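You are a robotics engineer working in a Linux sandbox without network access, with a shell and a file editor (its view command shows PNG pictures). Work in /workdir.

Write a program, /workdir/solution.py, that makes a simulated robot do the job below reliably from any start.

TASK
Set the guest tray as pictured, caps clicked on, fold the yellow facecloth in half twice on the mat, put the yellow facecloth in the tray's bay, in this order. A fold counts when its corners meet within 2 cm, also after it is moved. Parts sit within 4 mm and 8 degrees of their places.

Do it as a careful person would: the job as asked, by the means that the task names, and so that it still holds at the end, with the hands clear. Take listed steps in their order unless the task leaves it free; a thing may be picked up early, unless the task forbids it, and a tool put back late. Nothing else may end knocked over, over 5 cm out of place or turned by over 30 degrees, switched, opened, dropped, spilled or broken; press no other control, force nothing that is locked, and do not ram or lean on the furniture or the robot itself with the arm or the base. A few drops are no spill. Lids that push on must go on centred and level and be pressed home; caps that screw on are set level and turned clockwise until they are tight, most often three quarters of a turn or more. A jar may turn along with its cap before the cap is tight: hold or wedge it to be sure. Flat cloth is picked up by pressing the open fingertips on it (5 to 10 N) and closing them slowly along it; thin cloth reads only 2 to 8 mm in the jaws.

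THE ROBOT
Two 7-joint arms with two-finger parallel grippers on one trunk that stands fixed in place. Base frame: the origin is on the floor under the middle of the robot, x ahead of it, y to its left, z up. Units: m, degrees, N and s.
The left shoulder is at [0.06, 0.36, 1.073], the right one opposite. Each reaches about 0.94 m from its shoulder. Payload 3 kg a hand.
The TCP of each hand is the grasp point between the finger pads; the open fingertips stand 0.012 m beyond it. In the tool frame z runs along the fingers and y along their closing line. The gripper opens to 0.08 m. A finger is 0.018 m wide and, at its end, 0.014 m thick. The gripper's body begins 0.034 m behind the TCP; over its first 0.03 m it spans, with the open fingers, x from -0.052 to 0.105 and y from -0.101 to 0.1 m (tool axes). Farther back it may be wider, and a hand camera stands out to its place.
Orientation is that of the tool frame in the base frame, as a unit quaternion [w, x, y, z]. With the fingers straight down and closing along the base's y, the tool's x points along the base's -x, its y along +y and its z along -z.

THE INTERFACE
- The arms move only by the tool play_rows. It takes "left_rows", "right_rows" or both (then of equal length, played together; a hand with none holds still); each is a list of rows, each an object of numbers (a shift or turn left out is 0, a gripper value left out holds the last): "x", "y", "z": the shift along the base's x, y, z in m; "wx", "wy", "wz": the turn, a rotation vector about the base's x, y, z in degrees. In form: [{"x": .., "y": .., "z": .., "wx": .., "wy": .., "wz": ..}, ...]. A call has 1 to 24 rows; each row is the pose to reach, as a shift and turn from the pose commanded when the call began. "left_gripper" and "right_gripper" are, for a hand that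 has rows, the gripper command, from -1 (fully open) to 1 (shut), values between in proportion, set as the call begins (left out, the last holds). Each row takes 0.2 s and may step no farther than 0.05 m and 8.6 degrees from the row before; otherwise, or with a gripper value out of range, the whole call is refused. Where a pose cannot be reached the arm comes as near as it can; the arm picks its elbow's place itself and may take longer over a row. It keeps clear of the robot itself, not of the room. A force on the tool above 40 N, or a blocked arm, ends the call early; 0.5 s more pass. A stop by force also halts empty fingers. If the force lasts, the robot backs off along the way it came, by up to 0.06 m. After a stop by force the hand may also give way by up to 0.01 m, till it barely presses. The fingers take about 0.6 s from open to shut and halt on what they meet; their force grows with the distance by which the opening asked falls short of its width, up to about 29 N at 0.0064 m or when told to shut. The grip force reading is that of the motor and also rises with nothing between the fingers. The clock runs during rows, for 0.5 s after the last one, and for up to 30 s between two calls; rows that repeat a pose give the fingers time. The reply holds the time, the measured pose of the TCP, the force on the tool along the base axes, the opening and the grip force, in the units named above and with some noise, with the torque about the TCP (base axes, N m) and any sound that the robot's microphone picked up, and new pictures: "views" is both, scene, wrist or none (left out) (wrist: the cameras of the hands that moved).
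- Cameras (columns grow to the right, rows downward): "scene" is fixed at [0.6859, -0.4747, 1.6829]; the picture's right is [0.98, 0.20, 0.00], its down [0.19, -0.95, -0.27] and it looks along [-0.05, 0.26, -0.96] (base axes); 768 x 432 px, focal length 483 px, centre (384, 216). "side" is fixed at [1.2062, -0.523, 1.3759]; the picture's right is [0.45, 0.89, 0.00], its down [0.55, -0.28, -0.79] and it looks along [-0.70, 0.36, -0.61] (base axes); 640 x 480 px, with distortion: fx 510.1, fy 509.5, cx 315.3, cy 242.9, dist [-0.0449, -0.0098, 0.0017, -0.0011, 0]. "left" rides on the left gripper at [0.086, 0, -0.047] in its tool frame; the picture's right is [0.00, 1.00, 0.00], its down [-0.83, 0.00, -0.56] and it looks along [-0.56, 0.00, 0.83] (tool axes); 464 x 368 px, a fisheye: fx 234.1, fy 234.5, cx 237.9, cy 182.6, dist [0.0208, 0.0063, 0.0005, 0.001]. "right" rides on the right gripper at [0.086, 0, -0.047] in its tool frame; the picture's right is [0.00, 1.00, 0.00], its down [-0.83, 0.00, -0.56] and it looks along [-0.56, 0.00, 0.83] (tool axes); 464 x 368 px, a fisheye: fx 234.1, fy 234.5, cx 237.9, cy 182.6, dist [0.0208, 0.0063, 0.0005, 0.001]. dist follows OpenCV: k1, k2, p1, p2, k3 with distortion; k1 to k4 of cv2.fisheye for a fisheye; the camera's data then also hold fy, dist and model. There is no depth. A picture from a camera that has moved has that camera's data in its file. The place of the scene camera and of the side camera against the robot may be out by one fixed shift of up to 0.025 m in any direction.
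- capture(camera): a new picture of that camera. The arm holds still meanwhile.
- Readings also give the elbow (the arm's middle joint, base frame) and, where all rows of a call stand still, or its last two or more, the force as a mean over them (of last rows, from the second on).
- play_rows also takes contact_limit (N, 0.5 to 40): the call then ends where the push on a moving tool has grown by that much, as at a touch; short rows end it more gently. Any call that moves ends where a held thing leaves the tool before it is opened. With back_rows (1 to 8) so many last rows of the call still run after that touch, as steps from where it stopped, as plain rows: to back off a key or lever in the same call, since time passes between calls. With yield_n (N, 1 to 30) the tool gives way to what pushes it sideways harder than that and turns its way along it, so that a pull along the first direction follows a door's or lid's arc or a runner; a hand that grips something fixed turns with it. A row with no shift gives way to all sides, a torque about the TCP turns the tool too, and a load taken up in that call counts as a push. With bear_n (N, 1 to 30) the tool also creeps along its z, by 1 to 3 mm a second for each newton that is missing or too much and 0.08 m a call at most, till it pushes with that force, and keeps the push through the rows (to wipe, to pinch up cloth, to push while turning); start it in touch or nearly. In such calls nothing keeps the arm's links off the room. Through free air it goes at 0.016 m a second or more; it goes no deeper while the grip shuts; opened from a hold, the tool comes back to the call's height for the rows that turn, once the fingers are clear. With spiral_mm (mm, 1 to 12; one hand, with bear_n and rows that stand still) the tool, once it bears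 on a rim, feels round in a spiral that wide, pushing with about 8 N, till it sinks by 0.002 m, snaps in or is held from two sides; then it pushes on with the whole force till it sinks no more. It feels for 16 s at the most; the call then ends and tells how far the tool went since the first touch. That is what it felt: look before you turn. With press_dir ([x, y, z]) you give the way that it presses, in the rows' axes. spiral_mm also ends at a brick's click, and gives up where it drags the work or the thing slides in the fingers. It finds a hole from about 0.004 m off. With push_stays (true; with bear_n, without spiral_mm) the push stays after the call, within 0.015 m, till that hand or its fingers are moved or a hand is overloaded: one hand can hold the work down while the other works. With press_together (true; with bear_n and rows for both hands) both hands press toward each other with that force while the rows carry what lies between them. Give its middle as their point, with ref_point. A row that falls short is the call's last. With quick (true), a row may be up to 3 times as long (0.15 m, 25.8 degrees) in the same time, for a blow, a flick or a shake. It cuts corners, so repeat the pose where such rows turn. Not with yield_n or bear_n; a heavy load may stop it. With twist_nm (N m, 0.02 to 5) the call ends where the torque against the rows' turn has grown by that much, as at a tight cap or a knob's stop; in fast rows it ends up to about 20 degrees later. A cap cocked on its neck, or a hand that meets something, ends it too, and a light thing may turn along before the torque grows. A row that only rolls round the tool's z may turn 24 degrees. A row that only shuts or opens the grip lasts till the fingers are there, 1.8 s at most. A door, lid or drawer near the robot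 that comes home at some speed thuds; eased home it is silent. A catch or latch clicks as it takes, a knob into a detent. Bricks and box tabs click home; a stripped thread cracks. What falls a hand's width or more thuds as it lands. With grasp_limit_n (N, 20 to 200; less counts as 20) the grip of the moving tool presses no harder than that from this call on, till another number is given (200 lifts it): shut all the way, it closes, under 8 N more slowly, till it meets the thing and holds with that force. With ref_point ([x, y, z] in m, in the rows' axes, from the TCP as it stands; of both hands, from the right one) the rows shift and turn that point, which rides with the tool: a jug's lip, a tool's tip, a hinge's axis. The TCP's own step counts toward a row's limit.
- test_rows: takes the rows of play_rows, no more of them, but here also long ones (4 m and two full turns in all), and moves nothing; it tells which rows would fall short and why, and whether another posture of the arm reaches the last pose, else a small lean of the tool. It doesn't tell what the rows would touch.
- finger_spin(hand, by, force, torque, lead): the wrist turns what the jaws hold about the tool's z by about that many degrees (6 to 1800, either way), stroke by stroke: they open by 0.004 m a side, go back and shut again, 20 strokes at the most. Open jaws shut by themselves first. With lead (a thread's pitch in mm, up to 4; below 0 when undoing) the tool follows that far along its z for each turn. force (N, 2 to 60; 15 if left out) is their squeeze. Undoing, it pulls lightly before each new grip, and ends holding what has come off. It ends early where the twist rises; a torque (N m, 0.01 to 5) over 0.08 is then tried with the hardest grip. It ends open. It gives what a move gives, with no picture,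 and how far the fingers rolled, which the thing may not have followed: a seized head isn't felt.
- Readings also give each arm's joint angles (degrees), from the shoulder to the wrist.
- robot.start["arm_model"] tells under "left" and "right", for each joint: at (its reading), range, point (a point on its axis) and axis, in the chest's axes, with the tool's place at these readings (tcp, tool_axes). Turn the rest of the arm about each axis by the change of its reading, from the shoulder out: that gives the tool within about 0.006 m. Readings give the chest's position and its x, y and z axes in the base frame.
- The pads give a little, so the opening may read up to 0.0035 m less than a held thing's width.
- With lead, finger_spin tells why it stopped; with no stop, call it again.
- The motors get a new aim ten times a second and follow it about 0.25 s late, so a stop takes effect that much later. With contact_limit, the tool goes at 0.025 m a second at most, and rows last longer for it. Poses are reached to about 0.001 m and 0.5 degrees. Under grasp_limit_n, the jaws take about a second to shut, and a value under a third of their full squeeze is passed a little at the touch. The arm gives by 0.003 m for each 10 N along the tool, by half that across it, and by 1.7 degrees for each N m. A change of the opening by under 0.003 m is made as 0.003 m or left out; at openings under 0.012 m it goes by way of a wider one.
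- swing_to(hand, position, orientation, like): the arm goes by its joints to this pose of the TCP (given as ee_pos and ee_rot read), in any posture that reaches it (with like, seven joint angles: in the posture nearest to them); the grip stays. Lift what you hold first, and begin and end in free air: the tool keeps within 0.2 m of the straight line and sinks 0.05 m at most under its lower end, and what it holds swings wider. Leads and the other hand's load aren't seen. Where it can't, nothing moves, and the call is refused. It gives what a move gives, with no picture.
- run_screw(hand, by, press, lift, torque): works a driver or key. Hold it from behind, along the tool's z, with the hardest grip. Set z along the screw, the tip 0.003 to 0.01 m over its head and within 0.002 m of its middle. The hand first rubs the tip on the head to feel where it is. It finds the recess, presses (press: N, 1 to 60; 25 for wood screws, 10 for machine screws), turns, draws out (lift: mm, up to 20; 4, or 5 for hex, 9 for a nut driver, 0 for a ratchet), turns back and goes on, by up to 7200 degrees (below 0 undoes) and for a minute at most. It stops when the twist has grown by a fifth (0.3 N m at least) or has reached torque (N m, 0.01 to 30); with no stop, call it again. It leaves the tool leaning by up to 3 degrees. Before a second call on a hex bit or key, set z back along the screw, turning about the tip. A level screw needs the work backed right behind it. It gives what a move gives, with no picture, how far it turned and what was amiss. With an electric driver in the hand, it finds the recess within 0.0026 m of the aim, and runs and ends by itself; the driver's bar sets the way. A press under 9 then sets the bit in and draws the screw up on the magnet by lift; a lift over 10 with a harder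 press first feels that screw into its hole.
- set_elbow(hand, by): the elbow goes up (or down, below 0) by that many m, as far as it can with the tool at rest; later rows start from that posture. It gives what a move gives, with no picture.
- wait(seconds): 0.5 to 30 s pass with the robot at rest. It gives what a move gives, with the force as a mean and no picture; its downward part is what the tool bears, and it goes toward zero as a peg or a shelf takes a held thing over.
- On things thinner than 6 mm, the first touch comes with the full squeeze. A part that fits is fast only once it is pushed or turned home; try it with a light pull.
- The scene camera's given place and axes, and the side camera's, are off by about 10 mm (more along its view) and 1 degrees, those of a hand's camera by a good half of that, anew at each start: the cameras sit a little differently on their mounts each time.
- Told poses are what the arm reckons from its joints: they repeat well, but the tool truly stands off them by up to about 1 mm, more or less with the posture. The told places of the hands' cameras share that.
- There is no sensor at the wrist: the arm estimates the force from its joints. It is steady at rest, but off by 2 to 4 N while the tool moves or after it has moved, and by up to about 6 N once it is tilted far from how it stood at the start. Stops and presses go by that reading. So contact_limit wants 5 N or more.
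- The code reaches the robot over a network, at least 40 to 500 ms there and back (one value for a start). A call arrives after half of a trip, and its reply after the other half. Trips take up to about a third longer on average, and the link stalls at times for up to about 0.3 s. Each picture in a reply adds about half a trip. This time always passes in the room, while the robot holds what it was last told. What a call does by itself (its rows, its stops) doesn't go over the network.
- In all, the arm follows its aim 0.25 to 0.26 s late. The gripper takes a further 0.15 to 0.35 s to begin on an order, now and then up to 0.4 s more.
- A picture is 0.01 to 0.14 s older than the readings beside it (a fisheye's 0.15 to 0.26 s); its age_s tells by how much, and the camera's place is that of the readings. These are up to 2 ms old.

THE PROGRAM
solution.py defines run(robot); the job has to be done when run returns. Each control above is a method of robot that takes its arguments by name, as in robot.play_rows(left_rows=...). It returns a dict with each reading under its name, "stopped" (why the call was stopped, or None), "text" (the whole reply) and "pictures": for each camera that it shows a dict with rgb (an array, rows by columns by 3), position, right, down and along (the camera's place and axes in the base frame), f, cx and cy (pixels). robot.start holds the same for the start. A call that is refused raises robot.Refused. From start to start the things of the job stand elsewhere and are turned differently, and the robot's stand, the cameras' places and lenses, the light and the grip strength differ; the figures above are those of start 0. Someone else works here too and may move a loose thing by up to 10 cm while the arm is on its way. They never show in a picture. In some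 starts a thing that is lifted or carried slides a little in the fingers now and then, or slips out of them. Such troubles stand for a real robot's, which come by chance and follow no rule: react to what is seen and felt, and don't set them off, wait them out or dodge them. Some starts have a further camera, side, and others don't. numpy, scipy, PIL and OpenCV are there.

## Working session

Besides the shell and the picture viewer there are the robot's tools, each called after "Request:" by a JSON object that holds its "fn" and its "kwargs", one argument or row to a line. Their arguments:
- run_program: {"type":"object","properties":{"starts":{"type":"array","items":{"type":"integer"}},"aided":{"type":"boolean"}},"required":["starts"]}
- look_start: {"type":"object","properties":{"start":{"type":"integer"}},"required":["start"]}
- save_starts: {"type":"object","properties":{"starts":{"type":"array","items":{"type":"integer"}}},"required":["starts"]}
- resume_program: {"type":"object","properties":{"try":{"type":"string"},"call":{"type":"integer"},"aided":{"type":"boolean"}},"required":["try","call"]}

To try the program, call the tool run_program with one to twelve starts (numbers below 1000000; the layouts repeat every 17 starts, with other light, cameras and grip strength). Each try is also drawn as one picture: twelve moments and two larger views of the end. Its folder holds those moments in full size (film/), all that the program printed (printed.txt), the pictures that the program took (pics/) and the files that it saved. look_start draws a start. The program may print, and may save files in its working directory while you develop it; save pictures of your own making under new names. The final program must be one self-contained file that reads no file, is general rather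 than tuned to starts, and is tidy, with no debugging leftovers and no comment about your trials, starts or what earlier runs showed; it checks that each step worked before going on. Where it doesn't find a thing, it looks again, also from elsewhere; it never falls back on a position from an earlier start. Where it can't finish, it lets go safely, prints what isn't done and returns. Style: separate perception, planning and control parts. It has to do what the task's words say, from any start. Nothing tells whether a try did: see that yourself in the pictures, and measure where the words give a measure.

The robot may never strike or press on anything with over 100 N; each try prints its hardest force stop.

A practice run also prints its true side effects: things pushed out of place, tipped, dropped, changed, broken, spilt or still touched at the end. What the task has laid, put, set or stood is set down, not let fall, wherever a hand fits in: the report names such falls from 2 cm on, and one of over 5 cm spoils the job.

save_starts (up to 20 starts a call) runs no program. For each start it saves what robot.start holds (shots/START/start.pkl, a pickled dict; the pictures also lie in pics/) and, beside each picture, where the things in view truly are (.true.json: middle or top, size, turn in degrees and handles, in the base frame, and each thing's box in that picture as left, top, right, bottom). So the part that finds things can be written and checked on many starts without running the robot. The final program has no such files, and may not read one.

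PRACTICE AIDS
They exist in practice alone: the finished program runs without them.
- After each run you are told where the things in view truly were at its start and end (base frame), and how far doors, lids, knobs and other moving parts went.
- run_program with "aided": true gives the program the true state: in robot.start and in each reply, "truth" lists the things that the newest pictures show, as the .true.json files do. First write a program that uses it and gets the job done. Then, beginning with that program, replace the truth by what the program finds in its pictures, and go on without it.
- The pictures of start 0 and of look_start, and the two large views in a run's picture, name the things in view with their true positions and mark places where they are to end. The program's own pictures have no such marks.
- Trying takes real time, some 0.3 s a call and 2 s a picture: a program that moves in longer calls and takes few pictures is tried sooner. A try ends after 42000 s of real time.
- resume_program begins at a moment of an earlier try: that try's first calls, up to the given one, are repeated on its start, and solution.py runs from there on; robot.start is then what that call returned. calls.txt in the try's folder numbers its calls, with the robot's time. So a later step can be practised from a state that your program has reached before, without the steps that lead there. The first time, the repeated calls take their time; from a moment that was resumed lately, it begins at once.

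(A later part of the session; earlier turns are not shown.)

Request:
{"fn": "run_program", "kwargs": {
  "starts": [138,139,140,141,142,143,144,145,146,147,148,149],
  "aided": false
}}

```text
start 138: the program ran to its end; ended at 1149 s after 539 calls; force stops 0; side effects: none; picture: runs/065_start138/film.png
truly, at the start (base frame, m): soap dish middle [0.933, -0.212, 0.749], turned 1.0 degrees; soap rest middle [0.923, -0.331, 0.746], turned 133.0 degrees; guest soap middle [0.846, -0.291, 0.749], turned 87.0 degrees; cotton pot middle [0.83, -0.217, 0.763], turned -48.0 degrees; pot lid middle [0.756, -0.333, 0.749], turned 65.0 degrees; shampoo bottle middle [0.698, -0.212, 0.78], turned -1.0 degrees; lotion bottle middle [0.731, -0.265, 0.78], turned 115.0 degrees; shower gel bottle middle [0.746, -0.214, 0.78], turned -3.0 degrees; bath oil bottle middle [0.61, -0.211, 0.78], turned 8.0 degrees; bottle cap middle [0.602, -0.348, 0.748], turned 26.0 degrees; bottle cap middle [0.696, -0.342, 0.748], turned -13.0 degrees; bottle cap middle [0.63, -0.276, 0.748], turned 36.0 degrees; bottle cap middle [0.682, -0.286, 0.748], turned 125.0 degrees; yellow facecloth middle [0.457, -0.126, 0.766], its own corners [[0.394, -0.201, 0.753], [0.457, -0.144, 0.746], [0.599, -0.134, 0.766], [0.376, -0.173, 0.761]], 31% lying open; mat top [0.415, -0.164, 0.743], turned 0.0 degrees; tray's bay top [0.685, -0.084, 0.748], turned 0.0 degrees
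truly, at the end (base frame, m): soap dish middle [0.817, -0.123, 0.757], turned 0.0 degrees; soap rest middle [0.818, -0.123, 0.758], turned -180.0 degrees; guest soap middle [0.817, -0.124, 0.773], turned -180.0 degrees; cotton pot middle [0.9, -0.123, 0.771], turned -17.0 degrees; pot lid middle [0.901, -0.124, 0.796], turned 110.0 degrees; shampoo bottle middle [0.792, -0.033, 0.788], turned 90.0 degrees; lotion bottle middle [0.834, -0.034, 0.788], turned 55.0 degrees; shower gel bottle middle [0.874, -0.033, 0.788], turned -64.0 degrees; bath oil bottle middle [0.915, -0.033, 0.788], turned -52.0 degrees; bottle cap middle [0.792, -0.033, 0.825], turned 15.0 degrees; bottle cap middle [0.834, -0.034, 0.825], turned -28.0 degrees; bottle cap middle [0.874, -0.033, 0.825], turned 38.0 degrees; bottle cap middle [0.915, -0.033, 0.825], turned 109.0 degrees; yellow facecloth middle [0.691, -0.078, 0.761], its own corners [[0.626, -0.024, 0.751], [0.631, -0.027, 0.769], [0.617, -0.03, 0.761], [0.623, -0.025, 0.758]], 27% lying open; mat top [0.415, -0.164, 0.743], turned 0.0 degrees; tray's bay top [0.684, -0.084, 0.748], turned 0.0 degrees
The tray is set and the folded facecloth lies in its bay.

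start 139: the program ran to its end; ended at 1293 s after 532 calls; force stops 0; side effects: none; picture: runs/065_start139/film.png
truly, at the start (base frame, m): soap dish middle [0.785, -0.522, 0.749], turned -44.0 degrees; soap rest middle [0.737, -0.594, 0.746], turned -69.0 degrees; guest soap middle [0.668, -0.521, 0.749], turned -111.0 degrees; cotton pot middle [0.701, -0.444, 0.763], turned -42.0 degrees; pot lid middle [0.615, -0.469, 0.749], turned -46.0 degrees; shampoo bottle middle [0.57, -0.332, 0.78], turned -26.0 degrees; lotion bottle middle [0.578, -0.514, 0.78], turned 15.0 degrees; shower gel bottle middle [0.625, -0.381, 0.78], turned 12.0 degrees; bath oil bottle middle [0.543, -0.278, 0.78], turned 112.0 degrees; bottle cap middle [0.546, -0.464, 0.748], turned 38.0 degrees; bottle cap middle [0.556, -0.409, 0.748], turned 10.0 degrees; bottle cap middle [0.523, -0.371, 0.748], turned 15.0 degrees; bottle cap middle [0.453, -0.363, 0.748], turned -175.0 degrees; yellow facecloth middle [0.491, -0.085, 0.767], its own corners [[0.397, -0.123, 0.752], [0.478, -0.105, 0.746], [0.609, -0.163, 0.757], [0.404, -0.081, 0.766]], 29% lying open; mat top [0.46, -0.126, 0.743], turned -45.0 degrees; tray's bay top [0.708, -0.26, 0.748], turned -45.0 degrees
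truly, at the end (base frame, m): soap dish middle [0.771, -0.381, 0.757], turned -45.0 degrees; soap rest middle [0.772, -0.381, 0.758], turned -45.0 degrees; guest soap middle [0.772, -0.38, 0.773], turned -45.0 degrees; cotton pot middle [0.831, -0.439, 0.771], turned -19.0 degrees; pot lid middle [0.831, -0.439, 0.796], turned -17.0 degrees; shampoo bottle middle [0.819, -0.3, 0.788], turned -40.0 degrees; lotion bottle middle [0.847, -0.328, 0.788], turned 126.0 degrees; shower gel bottle middle [0.876, -0.358, 0.788], turned 101.0 degrees; bath oil bottle middle [0.904, -0.386, 0.788], turned 176.0 degrees; bottle cap middle [0.819, -0.3, 0.825], turned 117.0 degrees; bottle cap middle [0.847, -0.328, 0.825], turned 117.0 degrees; bottle cap middle [0.876, -0.358, 0.825], turned 74.0 degrees; bottle cap middle [0.904, -0.386, 0.825], turned -114.0 degrees; yellow facecloth middle [0.715, -0.263, 0.761], its own corners [[0.706, -0.176, 0.765], [0.704, -0.18, 0.759], [0.705, -0.179, 0.751], [0.719, -0.184, 0.776]], 26% lying open; mat top [0.46, -0.126, 0.743], turned -45.0 degrees; tray's bay top [0.706, -0.258, 0.748], turned -45.0 degrees
The tray is set and the folded facecloth lies in its bay.

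start 140: the program ran to its end; ended at 2171 s after 1093 calls; force stops 0; side effects: none; picture: runs/065_start140/film.png
truly, at the start (base frame, m): soap dish middle [0.915, -0.174, 0.749], turned 0.0 degrees; soap rest middle [0.908, -0.259, 0.746], turned 119.0 degrees; guest soap middle [0.837, -0.248, 0.749], turned 80.0 degrees; cotton pot middle [0.768, -0.168, 0.763], turned 1.0 degrees; pot lid middle [0.737, -0.237, 0.749], turned 9.0 degrees; shampoo bottle middle [0.645, -0.156, 0.78], turned 2.0 degrees; lotion bottle middle [0.572, -0.298, 0.78], turned 113.0 degrees; shower gel bottle middle [0.604, -0.216, 0.78], turned -120.0 degrees; bath oil bottle middle [0.582, -0.156, 0.78], turned -2.0 degrees; bottle cap middle [0.698, -0.166, 0.748], turned 46.0 degrees; bottle cap middle [0.668, -0.249, 0.748], turned -61.0 degrees; bottle cap middle [0.757, -0.306, 0.748], turned 89.0 degrees; bottle cap middle [0.713, -0.296, 0.748], turned 23.0 degrees; yellow facecloth middle [0.404, -0.079, 0.766], its own corners [[0.369, -0.172, 0.752], [0.412, -0.103, 0.746], [0.541, -0.04, 0.76], [0.342, -0.142, 0.765]], 29% lying open; mat top [0.415, -0.114, 0.743], turned 0.0 degrees; tray's bay top [0.685, -0.034, 0.748], turned 0.0 degrees
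truly, at the end (base frame, m): soap dish middle [0.816, -0.073, 0.757], turned 0.0 degrees; soap rest middle [0.816, -0.074, 0.758], turned -180.0 degrees; guest soap middle [0.814, -0.074, 0.773], turned 180.0 degrees; cotton pot middle [0.899, -0.073, 0.771], turned 100.0 degrees; pot lid middle [0.899, -0.073, 0.796], turned 37.0 degrees; shampoo bottle middle [0.791, 0.016, 0.788], turned 48.0 degrees; lotion bottle middle [0.833, 0.016, 0.788], turned 69.0 degrees; shower gel bottle middle [0.873, 0.017, 0.788], turned 179.0 degrees; bath oil bottle middle [0.914, 0.017, 0.788], turned -60.0 degrees; bottle cap middle [0.791, 0.016, 0.825], turned 148.0 degrees; bottle cap middle [0.833, 0.016, 0.825], turned -59.0 degrees; bottle cap middle [0.873, 0.017, 0.825], turned -15.0 degrees; bottle cap middle [0.914, 0.017, 0.825], turned 10.0 degrees; yellow facecloth middle [0.693, -0.031, 0.761], its own corners [[0.627, 0.019, 0.751], [0.635, 0.022, 0.769], [0.62, 0.018, 0.764], [0.624, 0.022, 0.759]], 27% lying open; mat top [0.415, -0.114, 0.743], turned 0.0 degrees; tray's bay top [0.683, -0.035, 0.748], turned 0.0 degrees
The tray is set and the folded facecloth lies in its bay.

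start 141: the program ran to its end; ended at 1083 s after 499 calls; force stops 0; side effects: none; picture: runs/065_start141/film.png
truly, at the start (base frame, m): soap dish middle [0.928, -0.237, 0.749], turned -3.0 degrees; soap rest middle [0.92, -0.325, 0.746], turned 112.0 degrees; guest soap middle [0.816, -0.331, 0.749], turned -179.0 degrees; cotton pot middle [0.828, -0.22, 0.763], turned 13.0 degrees; pot lid middle [0.749, -0.285, 0.749], turned -1.0 degrees; shampoo bottle middle [0.607, -0.262, 0.78], turned 10.0 degrees; lotion bottle middle [0.689, -0.276, 0.78], turned -13.0 degrees; shower gel bottle middle [0.701, -0.213, 0.78], turned -26.0 degrees; bath oil bottle middle [0.61, -0.33, 0.78], turned -73.0 degrees; bottle cap middle [0.736, -0.353, 0.748], turned -131.0 degrees; bottle cap middle [0.667, -0.353, 0.748], turned 30.0 degrees; bottle cap middle [0.626, -0.204, 0.748], turned 24.0 degrees; bottle cap middle [0.816, -0.281, 0.748], turned -102.0 degrees; yellow facecloth middle [0.401, -0.178, 0.767], its own corners [[0.374, -0.273, 0.752], [0.408, -0.199, 0.746], [0.527, -0.147, 0.783], [0.346, -0.246, 0.758]], 28% lying open; mat top [0.415, -0.164, 0.743], turned 0.0 degrees; tray's bay top [0.685, -0.084, 0.748], turned 0.0 degrees
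truly, at the end (base frame, m): soap dish middle [0.815, -0.124, 0.757], turned 0.0 degrees; soap rest middle [0.815, -0.124, 0.758], turned 179.0 degrees; guest soap middle [0.815, -0.125, 0.773], turned -180.0 degrees; cotton pot middle [0.899, -0.124, 0.771], turned 45.0 degrees; pot lid middle [0.9, -0.124, 0.796], turned 44.0 degrees; shampoo bottle middle [0.792, -0.034, 0.788], turned 6.0 degrees; lotion bottle middle [0.833, -0.035, 0.788], turned -73.0 degrees; shower gel bottle middle [0.873, -0.034, 0.788], turned -85.0 degrees; bath oil bottle middle [0.913, -0.034, 0.788], turned -119.0 degrees; bottle cap middle [0.792, -0.034, 0.825], turned -143.0 degrees; bottle cap middle [0.833, -0.035, 0.825], turned 17.0 degrees; bottle cap middle [0.873, -0.034, 0.825], turned -22.0 degrees; bottle cap middle [0.913, -0.034, 0.825], turned -137.0 degrees; yellow facecloth middle [0.673, -0.081, 0.762], its own corners [[0.603, -0.032, 0.762], [0.606, -0.033, 0.77], [0.593, -0.042, 0.765], [0.614, -0.04, 0.759]], 25% lying open; mat top [0.415, -0.164, 0.743], turned 0.0 degrees; tray's bay top [0.683, -0.084, 0.748], turned 0.0 degrees
The tray is set and the folded facecloth lies in its bay.

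start 142: the program ran to its end; ended at 1541 s after 741 calls; force stops 0; side effects: none; picture: runs/065_start142/film.png
truly, at the start (base frame, m): soap dish middle [0.778, -0.537, 0.749], turned -50.0 degrees; soap rest middle [0.718, -0.573, 0.746], turned -50.0 degrees; guest soap middle [0.639, -0.544, 0.749], turned -153.0 degrees; cotton pot middle [0.639, -0.454, 0.763], turned -47.0 degrees; pot lid middle [0.578, -0.481, 0.749], turned -44.0 degrees; shampoo bottle middle [0.569, -0.298, 0.78], turned -43.0 degrees; lotion bottle middle [0.495, -0.389, 0.78], turned 110.0 degrees; shower gel bottle middle [0.717, -0.461, 0.78], turned 113.0 degrees; bath oil bottle middle [0.611, -0.343, 0.78], turned -127.0 degrees; bottle cap middle [0.412, -0.349, 0.748], turned -36.0 degrees; bottle cap middle [0.555, -0.433, 0.748], turned 37.0 degrees; bottle cap middle [0.544, -0.349, 0.748], turned -26.0 degrees; bottle cap middle [0.673, -0.413, 0.748], turned 31.0 degrees; yellow facecloth middle [0.51, -0.127, 0.768], its own corners [[0.41, -0.138, 0.753], [0.494, -0.141, 0.746], [0.622, -0.227, 0.767], [0.418, -0.107, 0.77]], 30% lying open; mat top [0.46, -0.126, 0.743], turned -45.0 degrees; tray's bay top [0.708, -0.26, 0.748], turned -45.0 degrees
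truly, at the end (base frame, m): soap dish middle [0.773, -0.382, 0.757], turned -45.0 degrees; soap rest middle [0.774, -0.382, 0.758], turned -45.0 degrees; guest soap middle [0.772, -0.382, 0.773], turned -45.0 degrees; cotton pot middle [0.831, -0.44, 0.771], turned -34.0 degrees; pot lid middle [0.831, -0.44, 0.796], turned -17.0 degrees; shampoo bottle middle [0.818, -0.301, 0.788], turned -57.0 degrees; lotion bottle middle [0.848, -0.33, 0.788], turned -159.0 degrees; shower gel bottle middle [0.876, -0.359, 0.788], turned -142.0 degrees; bath oil bottle middle [0.905, -0.387, 0.788], turned -28.0 degrees; bottle cap middle [0.818, -0.301, 0.825], turned 26.0 degrees; bottle cap middle [0.848, -0.33, 0.825], turned 174.0 degrees; bottle cap middle [0.876, -0.359, 0.825], turned 35.0 degrees; bottle cap middle [0.905, -0.387, 0.825], turned 120.0 degrees; yellow facecloth middle [0.714, -0.258, 0.76], its own corners [[0.708, -0.172, 0.755], [0.705, -0.17, 0.761], [0.715, -0.181, 0.771], [0.714, -0.175, 0.751]], 26% lying open; mat top [0.46, -0.126, 0.743], turned -45.0 degrees; tray's bay top [0.706, -0.259, 0.748], turned -45.0 degrees
The tray is set and the folded facecloth lies in its bay.

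start 143: the program ran to its end; ended at 1087 s after 541 calls; force stops 2, the hardest at 40 N; side effects: none; picture: runs/065_start143/film.png
truly, at the start (base frame, m): soap dish middle [0.927, -0.186, 0.749], turned 8.0 degrees; soap rest middle [0.918, -0.256, 0.746], turned -8.0 degrees; guest soap middle [0.831, -0.278, 0.749], turned 89.0 degrees; cotton pot middle [0.83, -0.194, 0.763], turned -12.0 degrees; pot lid middle [0.742, -0.232, 0.749], turned -174.0 degrees; shampoo bottle middle [0.645, -0.166, 0.78], turned 20.0 degrees; lotion bottle middle [0.734, -0.159, 0.78], turned 1.0 degrees; shower gel bottle middle [0.913, -0.318, 0.78], turned 134.0 degrees; bath oil bottle middle [0.587, -0.2, 0.78], turned -5.0 degrees; bottle cap middle [0.637, -0.233, 0.748], turned 42.0 degrees; bottle cap middle [0.742, -0.301, 0.748], turned 41.0 degrees; bottle cap middle [0.556, -0.288, 0.748], turned -52.0 degrees; bottle cap middle [0.686, -0.263, 0.748], turned 98.0 degrees; yellow facecloth middle [0.416, -0.127, 0.766], its own corners [[0.391, -0.224, 0.754], [0.424, -0.148, 0.746], [0.547, -0.079, 0.774], [0.363, -0.201, 0.757]], 30% lying open; mat top [0.415, -0.114, 0.743], turned 0.0 degrees; tray's bay top [0.685, -0.034, 0.748], turned 0.0 degrees
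truly, at the end (base frame, m): soap dish middle [0.816, -0.075, 0.757], turned -180.0 degrees; soap rest middle [0.817, -0.076, 0.758], turned 0.0 degrees; guest soap middle [0.814, -0.076, 0.773], turned 180.0 degrees; cotton pot middle [0.899, -0.073, 0.771], turned 16.0 degrees; pot lid middle [0.898, -0.073, 0.796], turned -145.0 degrees; shampoo bottle middle [0.791, 0.016, 0.788], turned 49.0 degrees; lotion bottle middle [0.831, 0.016, 0.788], turned -61.0 degrees; shower gel bottle middle [0.872, 0.017, 0.788], turned 42.0 degrees; bath oil bottle middle [0.913, 0.017, 0.788], turned -66.0 degrees; bottle cap middle [0.791, 0.016, 0.825], turned 49.0 degrees; bottle cap middle [0.831, 0.016, 0.825], turned -82.0 degrees; bottle cap middle [0.872, 0.017, 0.825], turned -79.0 degrees; bottle cap middle [0.913, 0.017, 0.825], turned 67.0 degrees; yellow facecloth middle [0.674, -0.033, 0.763], its own corners [[0.604, 0.032, 0.751], [0.616, 0.024, 0.768], [0.609, 0.018, 0.762], [0.619, 0.011, 0.757]], 26% lying open; mat top [0.415, -0.114, 0.743], turned 0.0 degrees; tray's bay top [0.682, -0.035, 0.748], turned 0.0 degrees
The tray is set and the folded facecloth lies in its bay.

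start 144: the program ran to its end; ended at 1689 s after 818 calls; force stops 0; side effects: none; picture: runs/065_start144/film.png
truly, at the start (base frame, m): soap dish middle [0.907, -0.134, 0.749], turned -1.0 degrees; soap rest middle [0.908, -0.224, 0.746], turned -84.0 degrees; guest soap middle [0.831, -0.225, 0.749], turned 119.0 degrees; cotton pot middle [0.804, -0.12, 0.763], turned 24.0 degrees; pot lid middle [0.732, -0.173, 0.749], turned 171.0 degrees; shampoo bottle middle [0.645, -0.113, 0.78], turned 8.0 degrees; lotion bottle middle [0.742, -0.108, 0.78], turned 13.0 degrees; shower gel bottle middle [0.741, -0.242, 0.78], turned -7.0 degrees; bath oil bottle middle [0.595, -0.103, 0.78], turned 1.0 degrees; bottle cap middle [0.583, -0.243, 0.748], turned 132.0 degrees; bottle cap middle [0.668, -0.178, 0.748], turned -15.0 degrees; bottle cap middle [0.584, -0.17, 0.748], turned 151.0 degrees; bottle cap middle [0.67, -0.232, 0.748], turned -81.0 degrees; yellow facecloth middle [0.386, -0.041, 0.765], its own corners [[0.3, -0.092, 0.752], [0.378, -0.061, 0.746], [0.521, -0.095, 0.764], [0.295, -0.06, 0.759]], 31% lying open; mat top [0.415, -0.064, 0.743], turned 0.0 degrees; tray's bay top [0.685, 0.016, 0.748], turned 0.0 degrees
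truly, at the end (base frame, m): soap dish middle [0.816, -0.023, 0.757], turned 0.0 degrees; soap rest middle [0.815, -0.024, 0.758], turned 0.0 degrees; guest soap middle [0.816, -0.024, 0.773], turned 179.0 degrees; cotton pot middle [0.899, -0.023, 0.771], turned 53.0 degrees; pot lid middle [0.899, -0.023, 0.796], turned -159.0 degrees; shampoo bottle middle [0.792, 0.066, 0.788], turned 69.0 degrees; lotion bottle middle [0.833, 0.066, 0.788], turned 162.0 degrees; shower gel bottle middle [0.873, 0.067, 0.788], turned -61.0 degrees; bath oil bottle middle [0.914, 0.067, 0.788], turned -46.0 degrees; bottle cap middle [0.792, 0.066, 0.825], turned -135.0 degrees; bottle cap middle [0.833, 0.066, 0.825], turned 90.0 degrees; bottle cap middle [0.873, 0.067, 0.825], turned 121.0 degrees; bottle cap middle [0.914, 0.067, 0.825], turned -113.0 degrees; yellow facecloth middle [0.693, 0.02, 0.76], its own corners [[0.62, 0.072, 0.761], [0.638, 0.076, 0.77], [0.628, 0.074, 0.752], [0.625, 0.07, 0.756]], 27% lying open; mat top [0.415, -0.064, 0.743], turned 0.0 degrees; tray's bay top [0.683, 0.016, 0.748], turned 0.0 degrees
The tray is set and the folded facecloth lies in its bay.

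start 145: the program ran to its end; ended at 1080 s after 496 calls; force stops 0; side effects: none; picture: runs/065_start145/film.png
truly, at the start (base frame, m): soap dish middle [0.819, -0.462, 0.749], turned -41.0 degrees; soap rest middle [0.785, -0.536, 0.746], turned -25.0 degrees; guest soap middle [0.726, -0.433, 0.749], turned 52.0 degrees; cotton pot middle [0.785, -0.378, 0.763], turned -48.0 degrees; pot lid middle [0.67, -0.383, 0.749], turned -51.0 degrees; shampoo bottle middle [0.653, -0.245, 0.78], turned -59.0 degrees; lotion bottle middle [0.612, -0.344, 0.78], turned -114.0 degrees; shower gel bottle middle [0.699, -0.278, 0.78], turned -42.0 degrees; bath oil bottle middle [0.658, -0.312, 0.78], turned -54.0 degrees; bottle cap middle [0.58, -0.289, 0.748], turned -26.0 degrees; bottle cap middle [0.523, -0.321, 0.748], turned -112.0 degrees; bottle cap middle [0.562, -0.364, 0.748], turned -154.0 degrees; bottle cap middle [0.683, -0.472, 0.748], turned 129.0 degrees; yellow facecloth middle [0.478, -0.055, 0.765], its own corners [[0.387, -0.092, 0.755], [0.467, -0.075, 0.746], [0.606, -0.125, 0.758], [0.385, -0.063, 0.759]], 32% lying open; mat top [0.531, -0.056, 0.743], turned -45.0 degrees; tray's bay top [0.778, -0.19, 0.748], turned -45.0 degrees
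truly, at the end (base frame, m): soap dish middle [0.845, -0.31, 0.757], turned -45.0 degrees; soap rest middle [0.844, -0.31, 0.758], turned -44.0 degrees; guest soap middle [0.844, -0.31, 0.773], turned 135.0 degrees; cotton pot middle [0.904, -0.368, 0.771], turned -47.0 degrees; pot lid middle [0.904, -0.367, 0.796], turned -41.0 degrees; shampoo bottle middle [0.891, -0.229, 0.788], turned -71.0 degrees; lotion bottle middle [0.92, -0.257, 0.788], turned 98.0 degrees; shower gel bottle middle [0.949, -0.285, 0.788], turned 50.0 degrees; bath oil bottle middle [0.978, -0.314, 0.788], turned 42.0 degrees; bottle cap middle [0.89, -0.229, 0.825], turned 31.0 degrees; bottle cap middle [0.92, -0.257, 0.825], turned -96.0 degrees; bottle cap middle [0.949, -0.285, 0.825], turned -91.0 degrees; bottle cap middle [0.978, -0.314, 0.825], turned -153.0 degrees; yellow facecloth middle [0.776, -0.187, 0.761], its own corners [[0.761, -0.1, 0.751], [0.76, -0.112, 0.771], [0.758, -0.102, 0.762], [0.762, -0.103, 0.757]], 26% lying open; mat top [0.531, -0.056, 0.743], turned -45.0 degrees; tray's bay top [0.777, -0.188, 0.748], turned -44.0 degrees
The tray is set and the folded facecloth lies in its bay.

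start 146: the program ran to its end; ended at 1272 s after 550 calls; force stops 1, the hardest at 40 N; side effects: none; picture: runs/065_start146/film.png
truly, at the start (base frame, m): soap dish middle [0.785, -0.54, 0.749], turned -28.0 degrees; soap rest middle [0.709, -0.569, 0.746], turned -51.0 degrees; guest soap middle [0.65, -0.53, 0.749], turned 49.0 degrees; cotton pot middle [0.708, -0.468, 0.763], turned -50.0 degrees; pot lid middle [0.607, -0.436, 0.749], turned -140.0 degrees; shampoo bottle middle [0.671, -0.412, 0.78], turned -172.0 degrees; lotion bottle middle [0.589, -0.36, 0.78], turned 161.0 degrees; shower gel bottle middle [0.526, -0.41, 0.78], turned 56.0 degrees; bath oil bottle middle [0.522, -0.312, 0.78], turned -43.0 degrees; bottle cap middle [0.497, -0.358, 0.748], turned -68.0 degrees; bottle cap middle [0.464, -0.403, 0.748], turned -127.0 degrees; bottle cap middle [0.583, -0.492, 0.748], turned -13.0 degrees; bottle cap middle [0.433, -0.373, 0.748], turned 131.0 degrees; yellow facecloth middle [0.483, -0.068, 0.77], its own corners [[0.386, -0.066, 0.753], [0.464, -0.079, 0.746], [0.552, -0.185, 0.766], [0.406, -0.038, 0.755]], 27% lying open; mat top [0.46, -0.126, 0.743], turned -45.0 degrees; tray's bay top [0.708, -0.26, 0.748], turned -45.0 degrees
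truly, at the end (base frame, m): soap dish middle [0.772, -0.38, 0.757], turned -45.0 degrees; soap rest middle [0.773, -0.38, 0.758], turned -45.0 degrees; guest soap middle [0.772, -0.381, 0.773], turned 135.0 degrees; cotton pot middle [0.83, -0.439, 0.771], turned -24.0 degrees; pot lid middle [0.829, -0.439, 0.796], turned -109.0 degrees; shampoo bottle middle [0.818, -0.3, 0.788], turned -171.0 degrees; lotion bottle middle [0.847, -0.329, 0.788], turned -108.0 degrees; shower gel bottle middle [0.877, -0.358, 0.788], turned 144.0 degrees; bath oil bottle middle [0.905, -0.386, 0.788], turned 47.0 degrees; bottle cap middle [0.818, -0.3, 0.825], turned -8.0 degrees; bottle cap middle [0.847, -0.329, 0.825], turned -22.0 degrees; bottle cap middle [0.877, -0.358, 0.825], turned 62.0 degrees; bottle cap middle [0.905, -0.386, 0.825], turned -170.0 degrees; yellow facecloth middle [0.709, -0.261, 0.762], its own corners [[0.695, -0.173, 0.763], [0.695, -0.18, 0.757], [0.702, -0.177, 0.751], [0.701, -0.182, 0.772]], 26% lying open; mat top [0.46, -0.126, 0.743], turned -45.0 degrees; tray's bay top [0.705, -0.259, 0.748], turned -45.0 degrees
The tray is set and the folded facecloth lies in its bay.

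start 147: the program ran to its end; ended at 1020 s after 503 calls; force stops 0; side effects: none; picture: runs/065_start147/film.png
truly, at the start (base frame, m): soap dish middle [0.851, -0.455, 0.749], turned -37.0 degrees; soap rest middle [0.797, -0.507, 0.746], turned -47.0 degrees; guest soap middle [0.683, -0.457, 0.749], turned 61.0 degrees; cotton pot middle [0.756, -0.42, 0.763], turned -57.0 degrees; pot lid middle [0.637, -0.379, 0.749], turned -46.0 degrees; shampoo bottle middle [0.665, -0.256, 0.78], turned -45.0 degrees; lotion bottle middle [0.798, -0.611, 0.78], turned 15.0 degrees; shower gel bottle middle [0.569, -0.34, 0.78], turned -176.0 degrees; bath oil bottle middle [0.629, -0.209, 0.78], turned -49.0 degrees; bottle cap middle [0.716, -0.359, 0.748], turned -64.0 degrees; bottle cap middle [0.603, -0.293, 0.748], turned -65.0 degrees; bottle cap middle [0.513, -0.286, 0.748], turned 51.0 degrees; bottle cap middle [0.7, -0.286, 0.748], turned 129.0 degrees; yellow facecloth middle [0.555, -0.036, 0.767], its own corners [[0.457, -0.011, 0.753], [0.535, -0.047, 0.746], [0.598, -0.161, 0.779], [0.483, 0.016, 0.757]], 27% lying open; mat top [0.531, -0.056, 0.743], turned -45.0 degrees; tray's bay top [0.778, -0.19, 0.748], turned -45.0 degrees
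truly, at the end (base frame, m): soap dish middle [0.844, -0.31, 0.757], turned -44.0 degrees; soap rest middle [0.844, -0.31, 0.758], turned -44.0 degrees; guest soap middle [0.844, -0.31, 0.773], turned 136.0 degrees; cotton pot middle [0.904, -0.367, 0.771], turned -57.0 degrees; pot lid middle [0.904, -0.367, 0.796], turned -31.0 degrees; shampoo bottle middle [0.89, -0.228, 0.788], turned -44.0 degrees; lotion bottle middle [0.919, -0.256, 0.788], turned 121.0 degrees; shower gel bottle middle [0.949, -0.285, 0.788], turned -86.0 degrees; bath oil bottle middle [0.978, -0.313, 0.788], turned 29.0 degrees; bottle cap middle [0.89, -0.228, 0.825], turned -19.0 degrees; bottle cap middle [0.919, -0.256, 0.825], turned -5.0 degrees; bottle cap middle [0.949, -0.285, 0.825], turned 94.0 degrees; bottle cap middle [0.978, -0.313, 0.825], turned -170.0 degrees; yellow facecloth middle [0.78, -0.191, 0.761], its own corners [[0.752, -0.107, 0.763], [0.756, -0.109, 0.757], [0.757, -0.111, 0.751], [0.758, -0.112, 0.777]], 26% lying open; mat top [0.531, -0.056, 0.743], turned -45.0 degrees; tray's bay top [0.777, -0.187, 0.748], turned -44.0 degrees
The tray is set and the folded facecloth lies in its bay.

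start 148: the program ran to its end; ended at 1821 s after 863 calls; force stops 0; side effects: none; picture: runs/065_start148/film.png
truly, at the start (base frame, m): soap dish middle [0.848, -0.473, 0.749], turned -42.0 degrees; soap rest middle [0.792, -0.531, 0.746], turned 59.0 degrees; guest soap middle [0.708, -0.455, 0.749], turned 44.0 degrees; cotton pot middle [0.795, -0.394, 0.763], turned -36.0 degrees; pot lid middle [0.654, -0.411, 0.749], turned -40.0 degrees; shampoo bottle middle [0.679, -0.277, 0.78], turned -71.0 degrees; lotion bottle middle [0.605, -0.356, 0.78], turned -52.0 degrees; shower gel bottle middle [0.738, -0.36, 0.78], turned -112.0 degrees; bath oil bottle middle [0.643, -0.227, 0.78], turned -51.0 degrees; bottle cap middle [0.73, -0.502, 0.748], turned 173.0 degrees; bottle cap middle [0.508, -0.288, 0.748], turned -154.0 degrees; bottle cap middle [0.604, -0.283, 0.748], turned -38.0 degrees; bottle cap middle [0.542, -0.322, 0.748], turned 73.0 degrees; yellow facecloth middle [0.553, -0.014, 0.765], its own corners [[0.454, -0.014, 0.753], [0.535, -0.028, 0.746], [0.646, -0.125, 0.749], [0.464, 0.011, 0.766]], 31% lying open; mat top [0.531, -0.056, 0.743], turned -45.0 degrees; tray's bay top [0.778, -0.19, 0.748], turned -45.0 degrees
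truly, at the end (base frame, m): soap dish middle [0.842, -0.311, 0.757], turned -45.0 degrees; soap rest middle [0.842, -0.312, 0.758], turned 135.0 degrees; guest soap middle [0.842, -0.312, 0.773], turned 136.0 degrees; cotton pot middle [0.901, -0.37, 0.771], turned -36.0 degrees; pot lid middle [0.901, -0.37, 0.796], turned -24.0 degrees; shampoo bottle middle [0.889, -0.231, 0.788], turned -69.0 degrees; lotion bottle middle [0.916, -0.26, 0.788], turned 36.0 degrees; shower gel bottle middle [0.946, -0.289, 0.788], turned 8.0 degrees; bath oil bottle middle [0.975, -0.317, 0.788], turned 25.0 degrees; bottle cap middle [0.889, -0.231, 0.825], turned -176.0 degrees; bottle cap middle [0.916, -0.26, 0.825], turned -138.0 degrees; bottle cap middle [0.946, -0.289, 0.825], turned 3.0 degrees; bottle cap middle [0.975, -0.317, 0.825], turned 128.0 degrees; yellow facecloth middle [0.774, -0.186, 0.763], its own corners [[0.757, -0.101, 0.765], [0.765, -0.106, 0.77], [0.764, -0.098, 0.753], [0.762, -0.109, 0.758]], 26% lying open; mat top [0.531, -0.056, 0.743], turned -45.0 degrees; tray's bay top [0.776, -0.189, 0.748], turned -45.0 degrees
The tray is set and the folded facecloth lies in its bay.

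start 149: the program ran to its end; ended at 2607 s after 1207 calls; force stops 1, the hardest at 40 N; side effects: none; picture: runs/065_start149/film.png
truly, at the start (base frame, m): soap dish middle [0.866, -0.468, 0.749], turned -54.0 degrees; soap rest middle [0.823, -0.522, 0.746], turned -49.0 degrees; guest soap middle [0.726, -0.448, 0.749], turned 145.0 degrees; cotton pot middle [0.792, -0.395, 0.763], turned -139.0 degrees; pot lid middle [0.701, -0.333, 0.749], turned 101.0 degrees; shampoo bottle middle [0.646, -0.25, 0.78], turned -51.0 degrees; lotion bottle middle [0.798, -0.616, 0.78], turned 112.0 degrees; shower gel bottle middle [0.571, -0.292, 0.78], turned -10.0 degrees; bath oil bottle middle [0.496, -0.298, 0.78], turned -167.0 degrees; bottle cap middle [0.563, -0.361, 0.748], turned 44.0 degrees; bottle cap middle [0.611, -0.336, 0.748], turned 144.0 degrees; bottle cap middle [0.65, -0.446, 0.748], turned -52.0 degrees; bottle cap middle [0.63, -0.386, 0.748], turned -73.0 degrees; yellow facecloth middle [0.51, -0.086, 0.766], its own corners [[0.41, -0.091, 0.757], [0.492, -0.101, 0.746], [0.613, -0.194, 0.757], [0.423, -0.063, 0.765]], 30% lying open; mat top [0.531, -0.056, 0.743], turned -45.0 degrees; tray's bay top [0.778, -0.19, 0.748], turned -45.0 degrees
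truly, at the end (base frame, m): soap dish middle [0.845, -0.309, 0.757], turned -46.0 degrees; soap rest middle [0.846, -0.309, 0.758], turned 134.0 degrees; guest soap middle [0.844, -0.309, 0.773], turned 134.0 degrees; cotton pot middle [0.904, -0.367, 0.771], turned -108.0 degrees; pot lid middle [0.904, -0.368, 0.796], turned 117.0 degrees; shampoo bottle middle [0.891, -0.228, 0.788], turned -37.0 degrees; lotion bottle middle [0.92, -0.257, 0.788], turned -144.0 degrees; shower gel bottle middle [0.948, -0.286, 0.788], turned 66.0 degrees; bath oil bottle middle [0.976, -0.315, 0.788], turned -93.0 degrees; bottle cap middle [0.891, -0.228, 0.825], turned 103.0 degrees; bottle cap middle [0.92, -0.257, 0.825], turned -172.0 degrees; bottle cap middle [0.948, -0.286, 0.825], turned -5.0 degrees; bottle cap middle [0.976, -0.315, 0.825], turned -13.0 degrees; yellow facecloth middle [0.787, -0.193, 0.761], its own corners [[0.786, -0.109, 0.751], [0.781, -0.107, 0.756], [0.775, -0.105, 0.762], [0.789, -0.113, 0.768]], 27% lying open; mat top [0.531, -0.056, 0.743], turned -45.0 degrees; tray's bay top [0.778, -0.187, 0.748], turned -45.0 degrees
The tray is set and the folded facecloth lies in its bay.
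```

```bash
cd /workdir && ls runs/065_start141 | head -20; cat > a52.py <<'E'
import numpy as np,itertools
C={138:[[0.626,-0.024,0.751],[0.631,-0.027,0.769],[0.617,-0.03,0.761],[0.623,-0.025,0.758]],
139:[[0.706,-0.176,0.765],[0.704,-0.18,0.759],[0.705,-0.179,0.751],[0.719,-0.184,0.776]],
140:[[0.627,0.019,0.751],[0.635,0.022,0.769],[0.62,0.018,0.764],[0.624,0.022,0.759]],
141:[[0.603,-0.032,0.762],[0.606,-0.033,0.77],[0.593,-0.042,0.765],[0.614,-0.04,0.759]],
142:[[0.708,-0.172,0.755],[0.705,-0.17,0.761],[0.715,-0.181,0.771],[0.714,-0.175,0.751]],
143:[[0.604,0.032,0.751],[0.616,0.024,0.768],[0.609,0.018,0.762],[0.619,0.011,0.757]],
144:[[0.62,0.072,0.761],[0.638,0.076,0.77],[0.628,0.074,0.752],[0.625,0.07,0.756]],
145:[[0.761,-0.1,0.751],[0.76,-0.112,0.771],[0.758,-0.102,0.762],[0.762,-0.103,0.757]],
146:[[0.695,-0.173,0.763],[0.695,-0.18,0.757],[0.702,-0.177,0.751],[0.701,-0.182,0.772]],
147:[[0.752,-0.107,0.763],[0.756,-0.109,0.757],[0.757,-0.111,0.751],[0.758,-0.112,0.777]],
148:[[0.757,-0.101,0.765],[0.765,-0.106,0.77],[0.764,-0.098,0.753],[0.762,-0.109,0.758]],
149:[[0.786,-0.109,0.751],[0.781,-0.107,0.756],[0.775,-0.105,0.762],[0.789,-0.113,0.768]]}
for k,c in C.items():
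    c=np.array(c)*1e3; d=lambda i,j,n:np.linalg.norm((c[i]-c[j])[:n])
    adj=[(0,1),(1,3),(3,2),(2,0)]
    print(k,'all xy %.1f 3D %.1f'%tuple(max(d(i,j,n) for i,j in itertools.combinations(range(4),2)) for n in (2,3)),'pairs xy',{f'{i}{j}':round(d(i,j,2)) for i,j in itertools.combinations(range(4),2)},'z',c[:,2]-748)
E
./py a52.py; cat src/i_cloth.py
```

```text
calls.txt
film
film.png
pics
printed.txt
solution.py
138 all xy 14.3 3D 18.9 pairs xy {'01': 6, '02': 11, '03': 3, '12': 14, '13': 8, '23': 8} z [ 3. 21. 13. 10.]
139 all xy 15.5 3D 29.1 pairs xy {'01': 4, '02': 3, '03': 15, '12': 1, '13': 16, '23': 15} z [17. 11.  3. 28.]
140 all xy 15.5 3D 19.9 pairs xy {'01': 9, '02': 7, '03': 4, '12': 16, '13': 11, '23': 6} z [ 3. 21. 16. 11.]
141 all xy 21.1 3D 21.9 pairs xy {'01': 3, '02': 14, '03': 14, '12': 16, '13': 11, '23': 21} z [14. 22. 17. 11.]
142 all xy 14.9 3D 20.9 pairs xy {'01': 4, '02': 11, '03': 7, '12': 15, '13': 10, '23': 6} z [ 7. 13. 23.  3.]
143 all xy 25.8 3D 26.5 pairs xy {'01': 14, '02': 15, '03': 26, '12': 9, '13': 13, '23': 12} z [ 3. 20. 14.  9.]
144 all xy 18.4 3D 20.7 pairs xy {'01': 18, '02': 8, '03': 5, '12': 10, '13': 14, '23': 5} z [13. 22.  4.  8.]
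145 all xy 12.0 3D 23.3 pairs xy {'01': 12, '02': 4, '03': 3, '12': 10, '13': 9, '23': 4} z [ 3. 23. 14.  9.]
146 all xy 10.8 3D 21.6 pairs xy {'01': 7, '02': 8, '03': 11, '12': 8, '13': 6, '23': 5} z [15.  9.  3. 24.]
147 all xy 7.8 3D 26.0 pairs xy {'01': 4, '02': 6, '03': 8, '12': 2, '13': 4, '23': 1} z [15.  9.  3. 29.]
148 all xy 11.2 3D 18.8 pairs xy {'01': 9, '02': 8, '03': 9, '12': 8, '13': 4, '23': 11} z [17. 22.  5. 10.]
149 all xy 16.1 3D 17.7 pairs xy {'01': 5, '02': 12, '03': 5, '12': 6, '13': 10, '23': 16} z [ 3.  8. 14. 20.]


# ======================================================================================
# The job: spreading and folding the cloth
# ======================================================================================

EMPTY_WIDTH, CLOTH_GRIP = 0.0015, 29
PINCH_DRAG = np.array([[0.011, -0.003], [0.011, 0.002]])
SLIDE_PRESS, SLIDES = 6, 2
ROUNDS, LENIENCE, OVERHANG = 16, 0.0001, 0.0065


class Folder:
    """Opens the heap of cloth out on the mat, folds it twice and lays it in the bay."""

    def __init__(self, worker):
        self.worker, self.rig, self.scene = worker, worker.rig, worker.scene
        self.planner = ClothPlanner(self.scene, {side: Arm(self.rig.shoulder(side), side) for side in HANDED}, left_rest(self.rig))
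        self.lenience, self.corners = 0.0, []

    def follow(self, stations, **options):
        """Take the hands through the stations. Returns why they stopped, or None."""
        return self.rig.move_both(self.planner.routes(stations), **options)

    def can(self, poses, stations):
        """Whether the hands can get to a pinch and go on through these stations."""
        stations = self.planner.approach(poses) + stations
        return self.planner.is_clear(stations) and self.rig.can(self.planner.routes(stations))

    def look(self, spot=LAY_TO[:2] + [0.09, 0], height=0.35, yaw=None, z=0.009):
        """The whole cloth, from straight above that spot or else from higher up."""
        for spot, height, yaw in ((spot, height, yaw), (spot, 0.42, None), ((0.15, -0.03), 0.42, 10), ((-0.05, -0.1), 0.42, 130)):
            yaw = self.worker.arm.outward(np.array(spot)) + 50 if yaw is None else yaw
            view = self.worker.look_overhead(spot, height, yaw)
            if self.scene.see_cloth(view) and (sight := ClothSight(view, z)).is_whole():
                return sight
        raise Trouble("the cloth was not found")

    def pinch(self, poses, nip, above=0.004):
        """Come down to just above the poses, press the open fingertips on the cloth and shut them.

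        Returns False if the way was blocked.
        """
        over = self.planner.routes(self.planner.approach(poses)[:-1])
        if self.worker.go(over["right"][0], nip.opening):
            return False
        if len(poses) == 2:
            self.rig.straighten("right")
        if ((len(poses) == 2 and self.rig.move("left", over["left"][-1], opening=nip.opening))
                or self.rig.move_both({side: [at_height(poses[side], 0.085)] for side in poses})
                or self.rig.move_both({side: [raised(poses[side], above)] for side in poses}, step=0.015)):
            return False
        return self.press_and_shut(poses, above + nip.layers * 0.004, nip)

    def press_and_shut(self, sides, depth, nip):
        if not self.rig.bear(sides, depth, nip.press):
            return False
        if nip.sweep:
            start = self.worker.pose
            end = start + pose(nip.sweep * direction(start[3] + 90 * np.sign(start[5])), 0, 0)
            self.rig.play({HAND: line(start, end, 4)}, {HAND: 0.0}, bear_n=nip.press, grasp_limit_n=CLOTH_GRIP)
        if nip.hover:
            self.rig.ease({side: max(nip.hover - self.ground_gap(side, nip.opening), 0) for side in sides})
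            self.rig.grip(sides, grasp_limit_n=CLOTH_GRIP)
        else:
            self.rig.stay(sides, 4 if nip.sweep else 8, 0.0, bear_n=nip.press, grasp_limit_n=CLOTH_GRIP)
            self.rig.stay(sides, 1)
        NOTE("pinched", *[(side, self.rig.width(side), round(float(self.rig.pose(side)[2]), 4)) for side in sides])
        return True

    def ground_gap(self, side, opening):
        """How far the fingertips would stay off the mat or the table if the cloth did not bear them up."""
        tips = hand_corners(self.rig.pose(side), opening)[0]
        return tips[:, 2].min() - self.scene.ground(tips[:, :2]).max() - ARM_GIVE * max(self.rig.force(side)[2], 0)

    def pinch_again(self, poses, toward):
        """Let the hands that caught nothing pinch once more: wider, harder and a little nearer to a spot."""
        empty = [side for side in poses if not self.holds([side])]
        inward = {side: poses[side] + pose(0.007 * direction(heading(toward - poses[side][:2])), 0, 0) for side in empty}
        if not self.rig.move_both({side: [at_height(poses[side], 0.04), at_height(inward[side], 0.036)] for side in empty},
                                  {side: BUNCH.opening for side in empty}, hold=2):
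            self.press_and_shut(empty, 0.02, BUNCH)

    def holds(self, sides):
        return all(EMPTY_WIDTH < self.rig.width(side) < 0.03 for side in sides)

    def release(self, sides, way=None):
        """Let go and rise. Drawing the fingers off toward a heading unrolls the pinched hem."""
        self.rig.grip(sides, 0.03 if way is not None else 0.06)
        stations = [{side: self.rig.pose(side) for side in sides}]
        if way is not None:
            stations = [{side: now + pose(0.035 * direction(way), 0.008, 0) for side, now in stations[0].items()}]
        self.follow(stations + [{side: raised(now, 0.05) for side, now in stations[0].items()}], step=0.02)
        if len(sides) == 2:
            self.follow([{side: at_height(now, OVER_BOARD) for side, now in stations[0].items()}])
            rest_left_arm(self.rig)

    def spread(self):
        """Hang the cloth up and lay it down again until it lies flat. Returns how it is seen then."""
        released = None
        for attempt in range(30):
            NOTE("look", attempt)
            sight = self.look()
            CLOTH("sight", sight)
            if sight.is_flat(np.clip(0.0015 * (attempt - 7), 0, 0.015)) and box_distance(*sight.corners.T, MAT_HALF).max() < 0.015:
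                if (plan := self.planner.folding(sight, FIRST_FOLD)) and self.can(*plan):
                    return sight
                NOTE("flat but no fold", plan is None)
            released = self.open_out(sight, self.planner.opening_grips(sight, min(0.03 * attempt, 0.4), released))
        raise Trouble("the cloth would not lie flat")

    def open_out(self, sight, grips):
        """Take the first grip that the arms can manage, hang the cloth from it and lay it down across the mat.

        Returns the spots where two hands let go of it, or None.
        """
        poses = next((poses for poses in grips[:25] if self.can(poses, self.planner.hanging(poses))), None)
        if poses is None:
            return self.fetch(sight)
        NOTE("grip", *[(side, p.round(3).tolist()) for side, p in poses.items()])
        NOTE("rank", [g is poses for g in grips].index(True))
        if self.pinch(poses, LOOSE_TIP, 0.027) and not self.holds(poses):
            self.pinch_again(poses, sight.outline.mean(0))
        if not self.holds(poses):
            self.release(poses)
            return None
        self.follow(self.planner.hanging(poses))
        span = self.stretch() if len(poses) == 2 else None
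        CLOTH("hang")
        self.follow(self.planner.laying(span), step=0.03)
        released = {side: self.rig.pose(side)[:2] for side in poses}
        self.release(poses, 180 if span else heading(np.subtract(LAY_TO_ONE, LAY_FROM_ONE)))
        return released if span else None

    def fetch(self, sight):
        """Take the cloth by its middle and put it on the middle of the mat."""
        plan = self.planner.fetching(self.look(sight.middle, 0.3))
        if plan is None:
            raise Trouble("the cloth is out of reach")
        poses, stations = plan
        if self.pinch(poses, BUNCH, 0.025) and self.holds(poses):
            self.follow(stations, step=0.03)
        self.release(poses)

    def stretch(self):
        """Draw the hands apart until the cloth between them is taut. Returns the span at which it just sags."""
        def span():
            return length((self.rig.pose("left") - self.rig.pose("right"))[:2])

        self.follow(self.planner.stretching(span() + 0.004), step=0.004)
        self.follow(self.planner.stretching(EDGE_SPAN), step=0.005, contact_limit=6)
        NOTE("span", span(), self.rig.width("left"), self.rig.width("right"))
        return span() - 0.005

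    def fold(self, sight, fold, unders, anchors=None):
        """Carry the flap over onto the corners that stay under it, and square it up. Returns how the cloth is seen then, or None."""
        plan = self.planner.folding(sight, fold, anchors)
        if plan is None or not self.can(*plan):
            NOTE("no fold plan", plan is None)
            return None
        poses, arc = plan
        CLOTH("before")
        carried = self.pinch(poses, fold.nip) and self.holds(poses) and not self.follow(arc, step=0.02, hold=1)
        self.release(poses, fold.way if carried else None)
        return self.square_up(fold.stack, fold.way, sight.edges(fold.way)[1].mean(0), unders)

    def fold_twice(self, sight):
        """Fold the flat cloth, then lay the one pile of corners on the other. Returns how the cloth is seen then, or None.

        The top corner must not overhang those under it: towing adds to that, and it would not show in the bay.
        """
        if sight := self.fold(sight, FIRST_FOLD, (sight.edges(FIRST_FOLD.way)[1] + PINCH_DRAG)[:, None]):
            staying, going = (corner.stacked for corner in self.corners)
            sight = self.fold(sight, SECOND_FOLD, [staying], (going.mean(0), staying.mean(0)))
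        return sight if sight and self.corners[0].overhang < OVERHANG else None

    def inspect(self, stack, way, edge, unders):
        """Find the corners of the stack. Returns how it is seen, or None if the cloth is not folded so."""
        z = (stack.ground + 2 * stack.surface) / 3
        edge = edge + 0.035 * np.mean([direction(way + turn) for turn in stack.aims], axis=0)
        NOTE("inspect", stack.layers)
        behind = self.look(edge - 0.12 * direction(way), 0.27, way + 180, z) if unders is None else None
        sight = self.look(edge + 0.012 * direction(way), 0.27, way + 180, z)
        if not sight.is_folded(stack, way):
            return None
        self.corners = []
        for k, turn in enumerate(stack.aims):
            spot = sight.edges(way)[1][int(turn < 0)] + 0.028 * direction(way + turn / 2)
            self.worker.go(self.planner.close_look(spot, way + 180), FULL_OPENING)
            self.corners.append(corner := sight.corner(way, turn, self.worker.look()))
            corner.under = behind.bottom(corner) if behind else unders[k]
        return sight

    def square_up(self, stack, way, edge, unders=None):
        """Slide the top layer until the corners meet. The open edge lies about there, facing toward a heading.

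        The corners that lie under the flap may be known. Returns how the cloth is seen then, or None if sliding does not help.
        """
        for slides_left in range(SLIDES, -1, -1):
            sight = self.inspect(stack, way, edge, unders)
            CLOTH("stack", sight, self, stack, way)
            slides = list(stack.slides(self.corners)) if sight and slides_left else []
            if not slides:
                break
            for spot, shift in slides:
                self.slide(spot, shift, stack.surface)
        return sight if sight and max(corner.gap for corner in self.corners) < stack.fair + self.lenience else None

    def slide(self, xy, shift, surface):
        """Draw the top layer along under the shut fingertips."""
        hand_pose = self.planner.pinch(HAND, [pose(xy, surface + 0.008, yaw) for yaw in range(0, 360, 30)])[1]
        if hand_pose is None or self.worker.go(raised(hand_pose, 0.05), 0.0):
            return
        self.rig.move(HAND, raised(hand_pose, 0.002), step=0.012)
        self.rig.bear([HAND], 0.002, SLIDE_PRESS)
        NOTE("slide", shift, self.worker.pose[2] - surface, self.rig.force(HAND))
        self.rig.move(HAND, self.worker.pose + pose(shift, 0, 0), step=0.003, hold=1, bear_n=SLIDE_PRESS)
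        self.worker.rise(0.04)

    def stow(self, sight):
        """Lay the folded cloth into the bay. Tells whether it lies there with its corners together."""
        plan = self.planner.stowing(sight)
        if plan is None or not self.can(*plan):
            NOTE("no stow plan", plan is None)
            return False
        poses, stations = plan
        carried = self.pinch(poses, FOUR_LAYERS) and self.holds(poses) and not self.follow(stations, step=0.015)
        self.release(poses)
        sight = carried and self.square_up(STOWED, self.scene.tray.yaw + 180, self.scene.tray([-0.055, 0.01, 0])[:2])
        if sight:
            outline = self.scene.tray.local(np.column_stack([sight.outline, np.zeros(len(sight.outline))]))
            NOTE("in bay", outline.min(0), outline.max(0))
        return bool(sight) and np.abs(outline[:, :2]).max() < TRAY_HALF_WIDTH + 0.003

    def fold_and_stow(self):
        """Do both folds and stow the cloth, beginning afresh whenever a step has spoilt it."""
        for self.lenience in LENIENCE * np.arange(ROUNDS):
            NOTE("round")
            sight = self.fold_twice(self.spread())
            if sight and self.stow(sight):
                return
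        raise Trouble("the cloth is not folded and in the bay")
```

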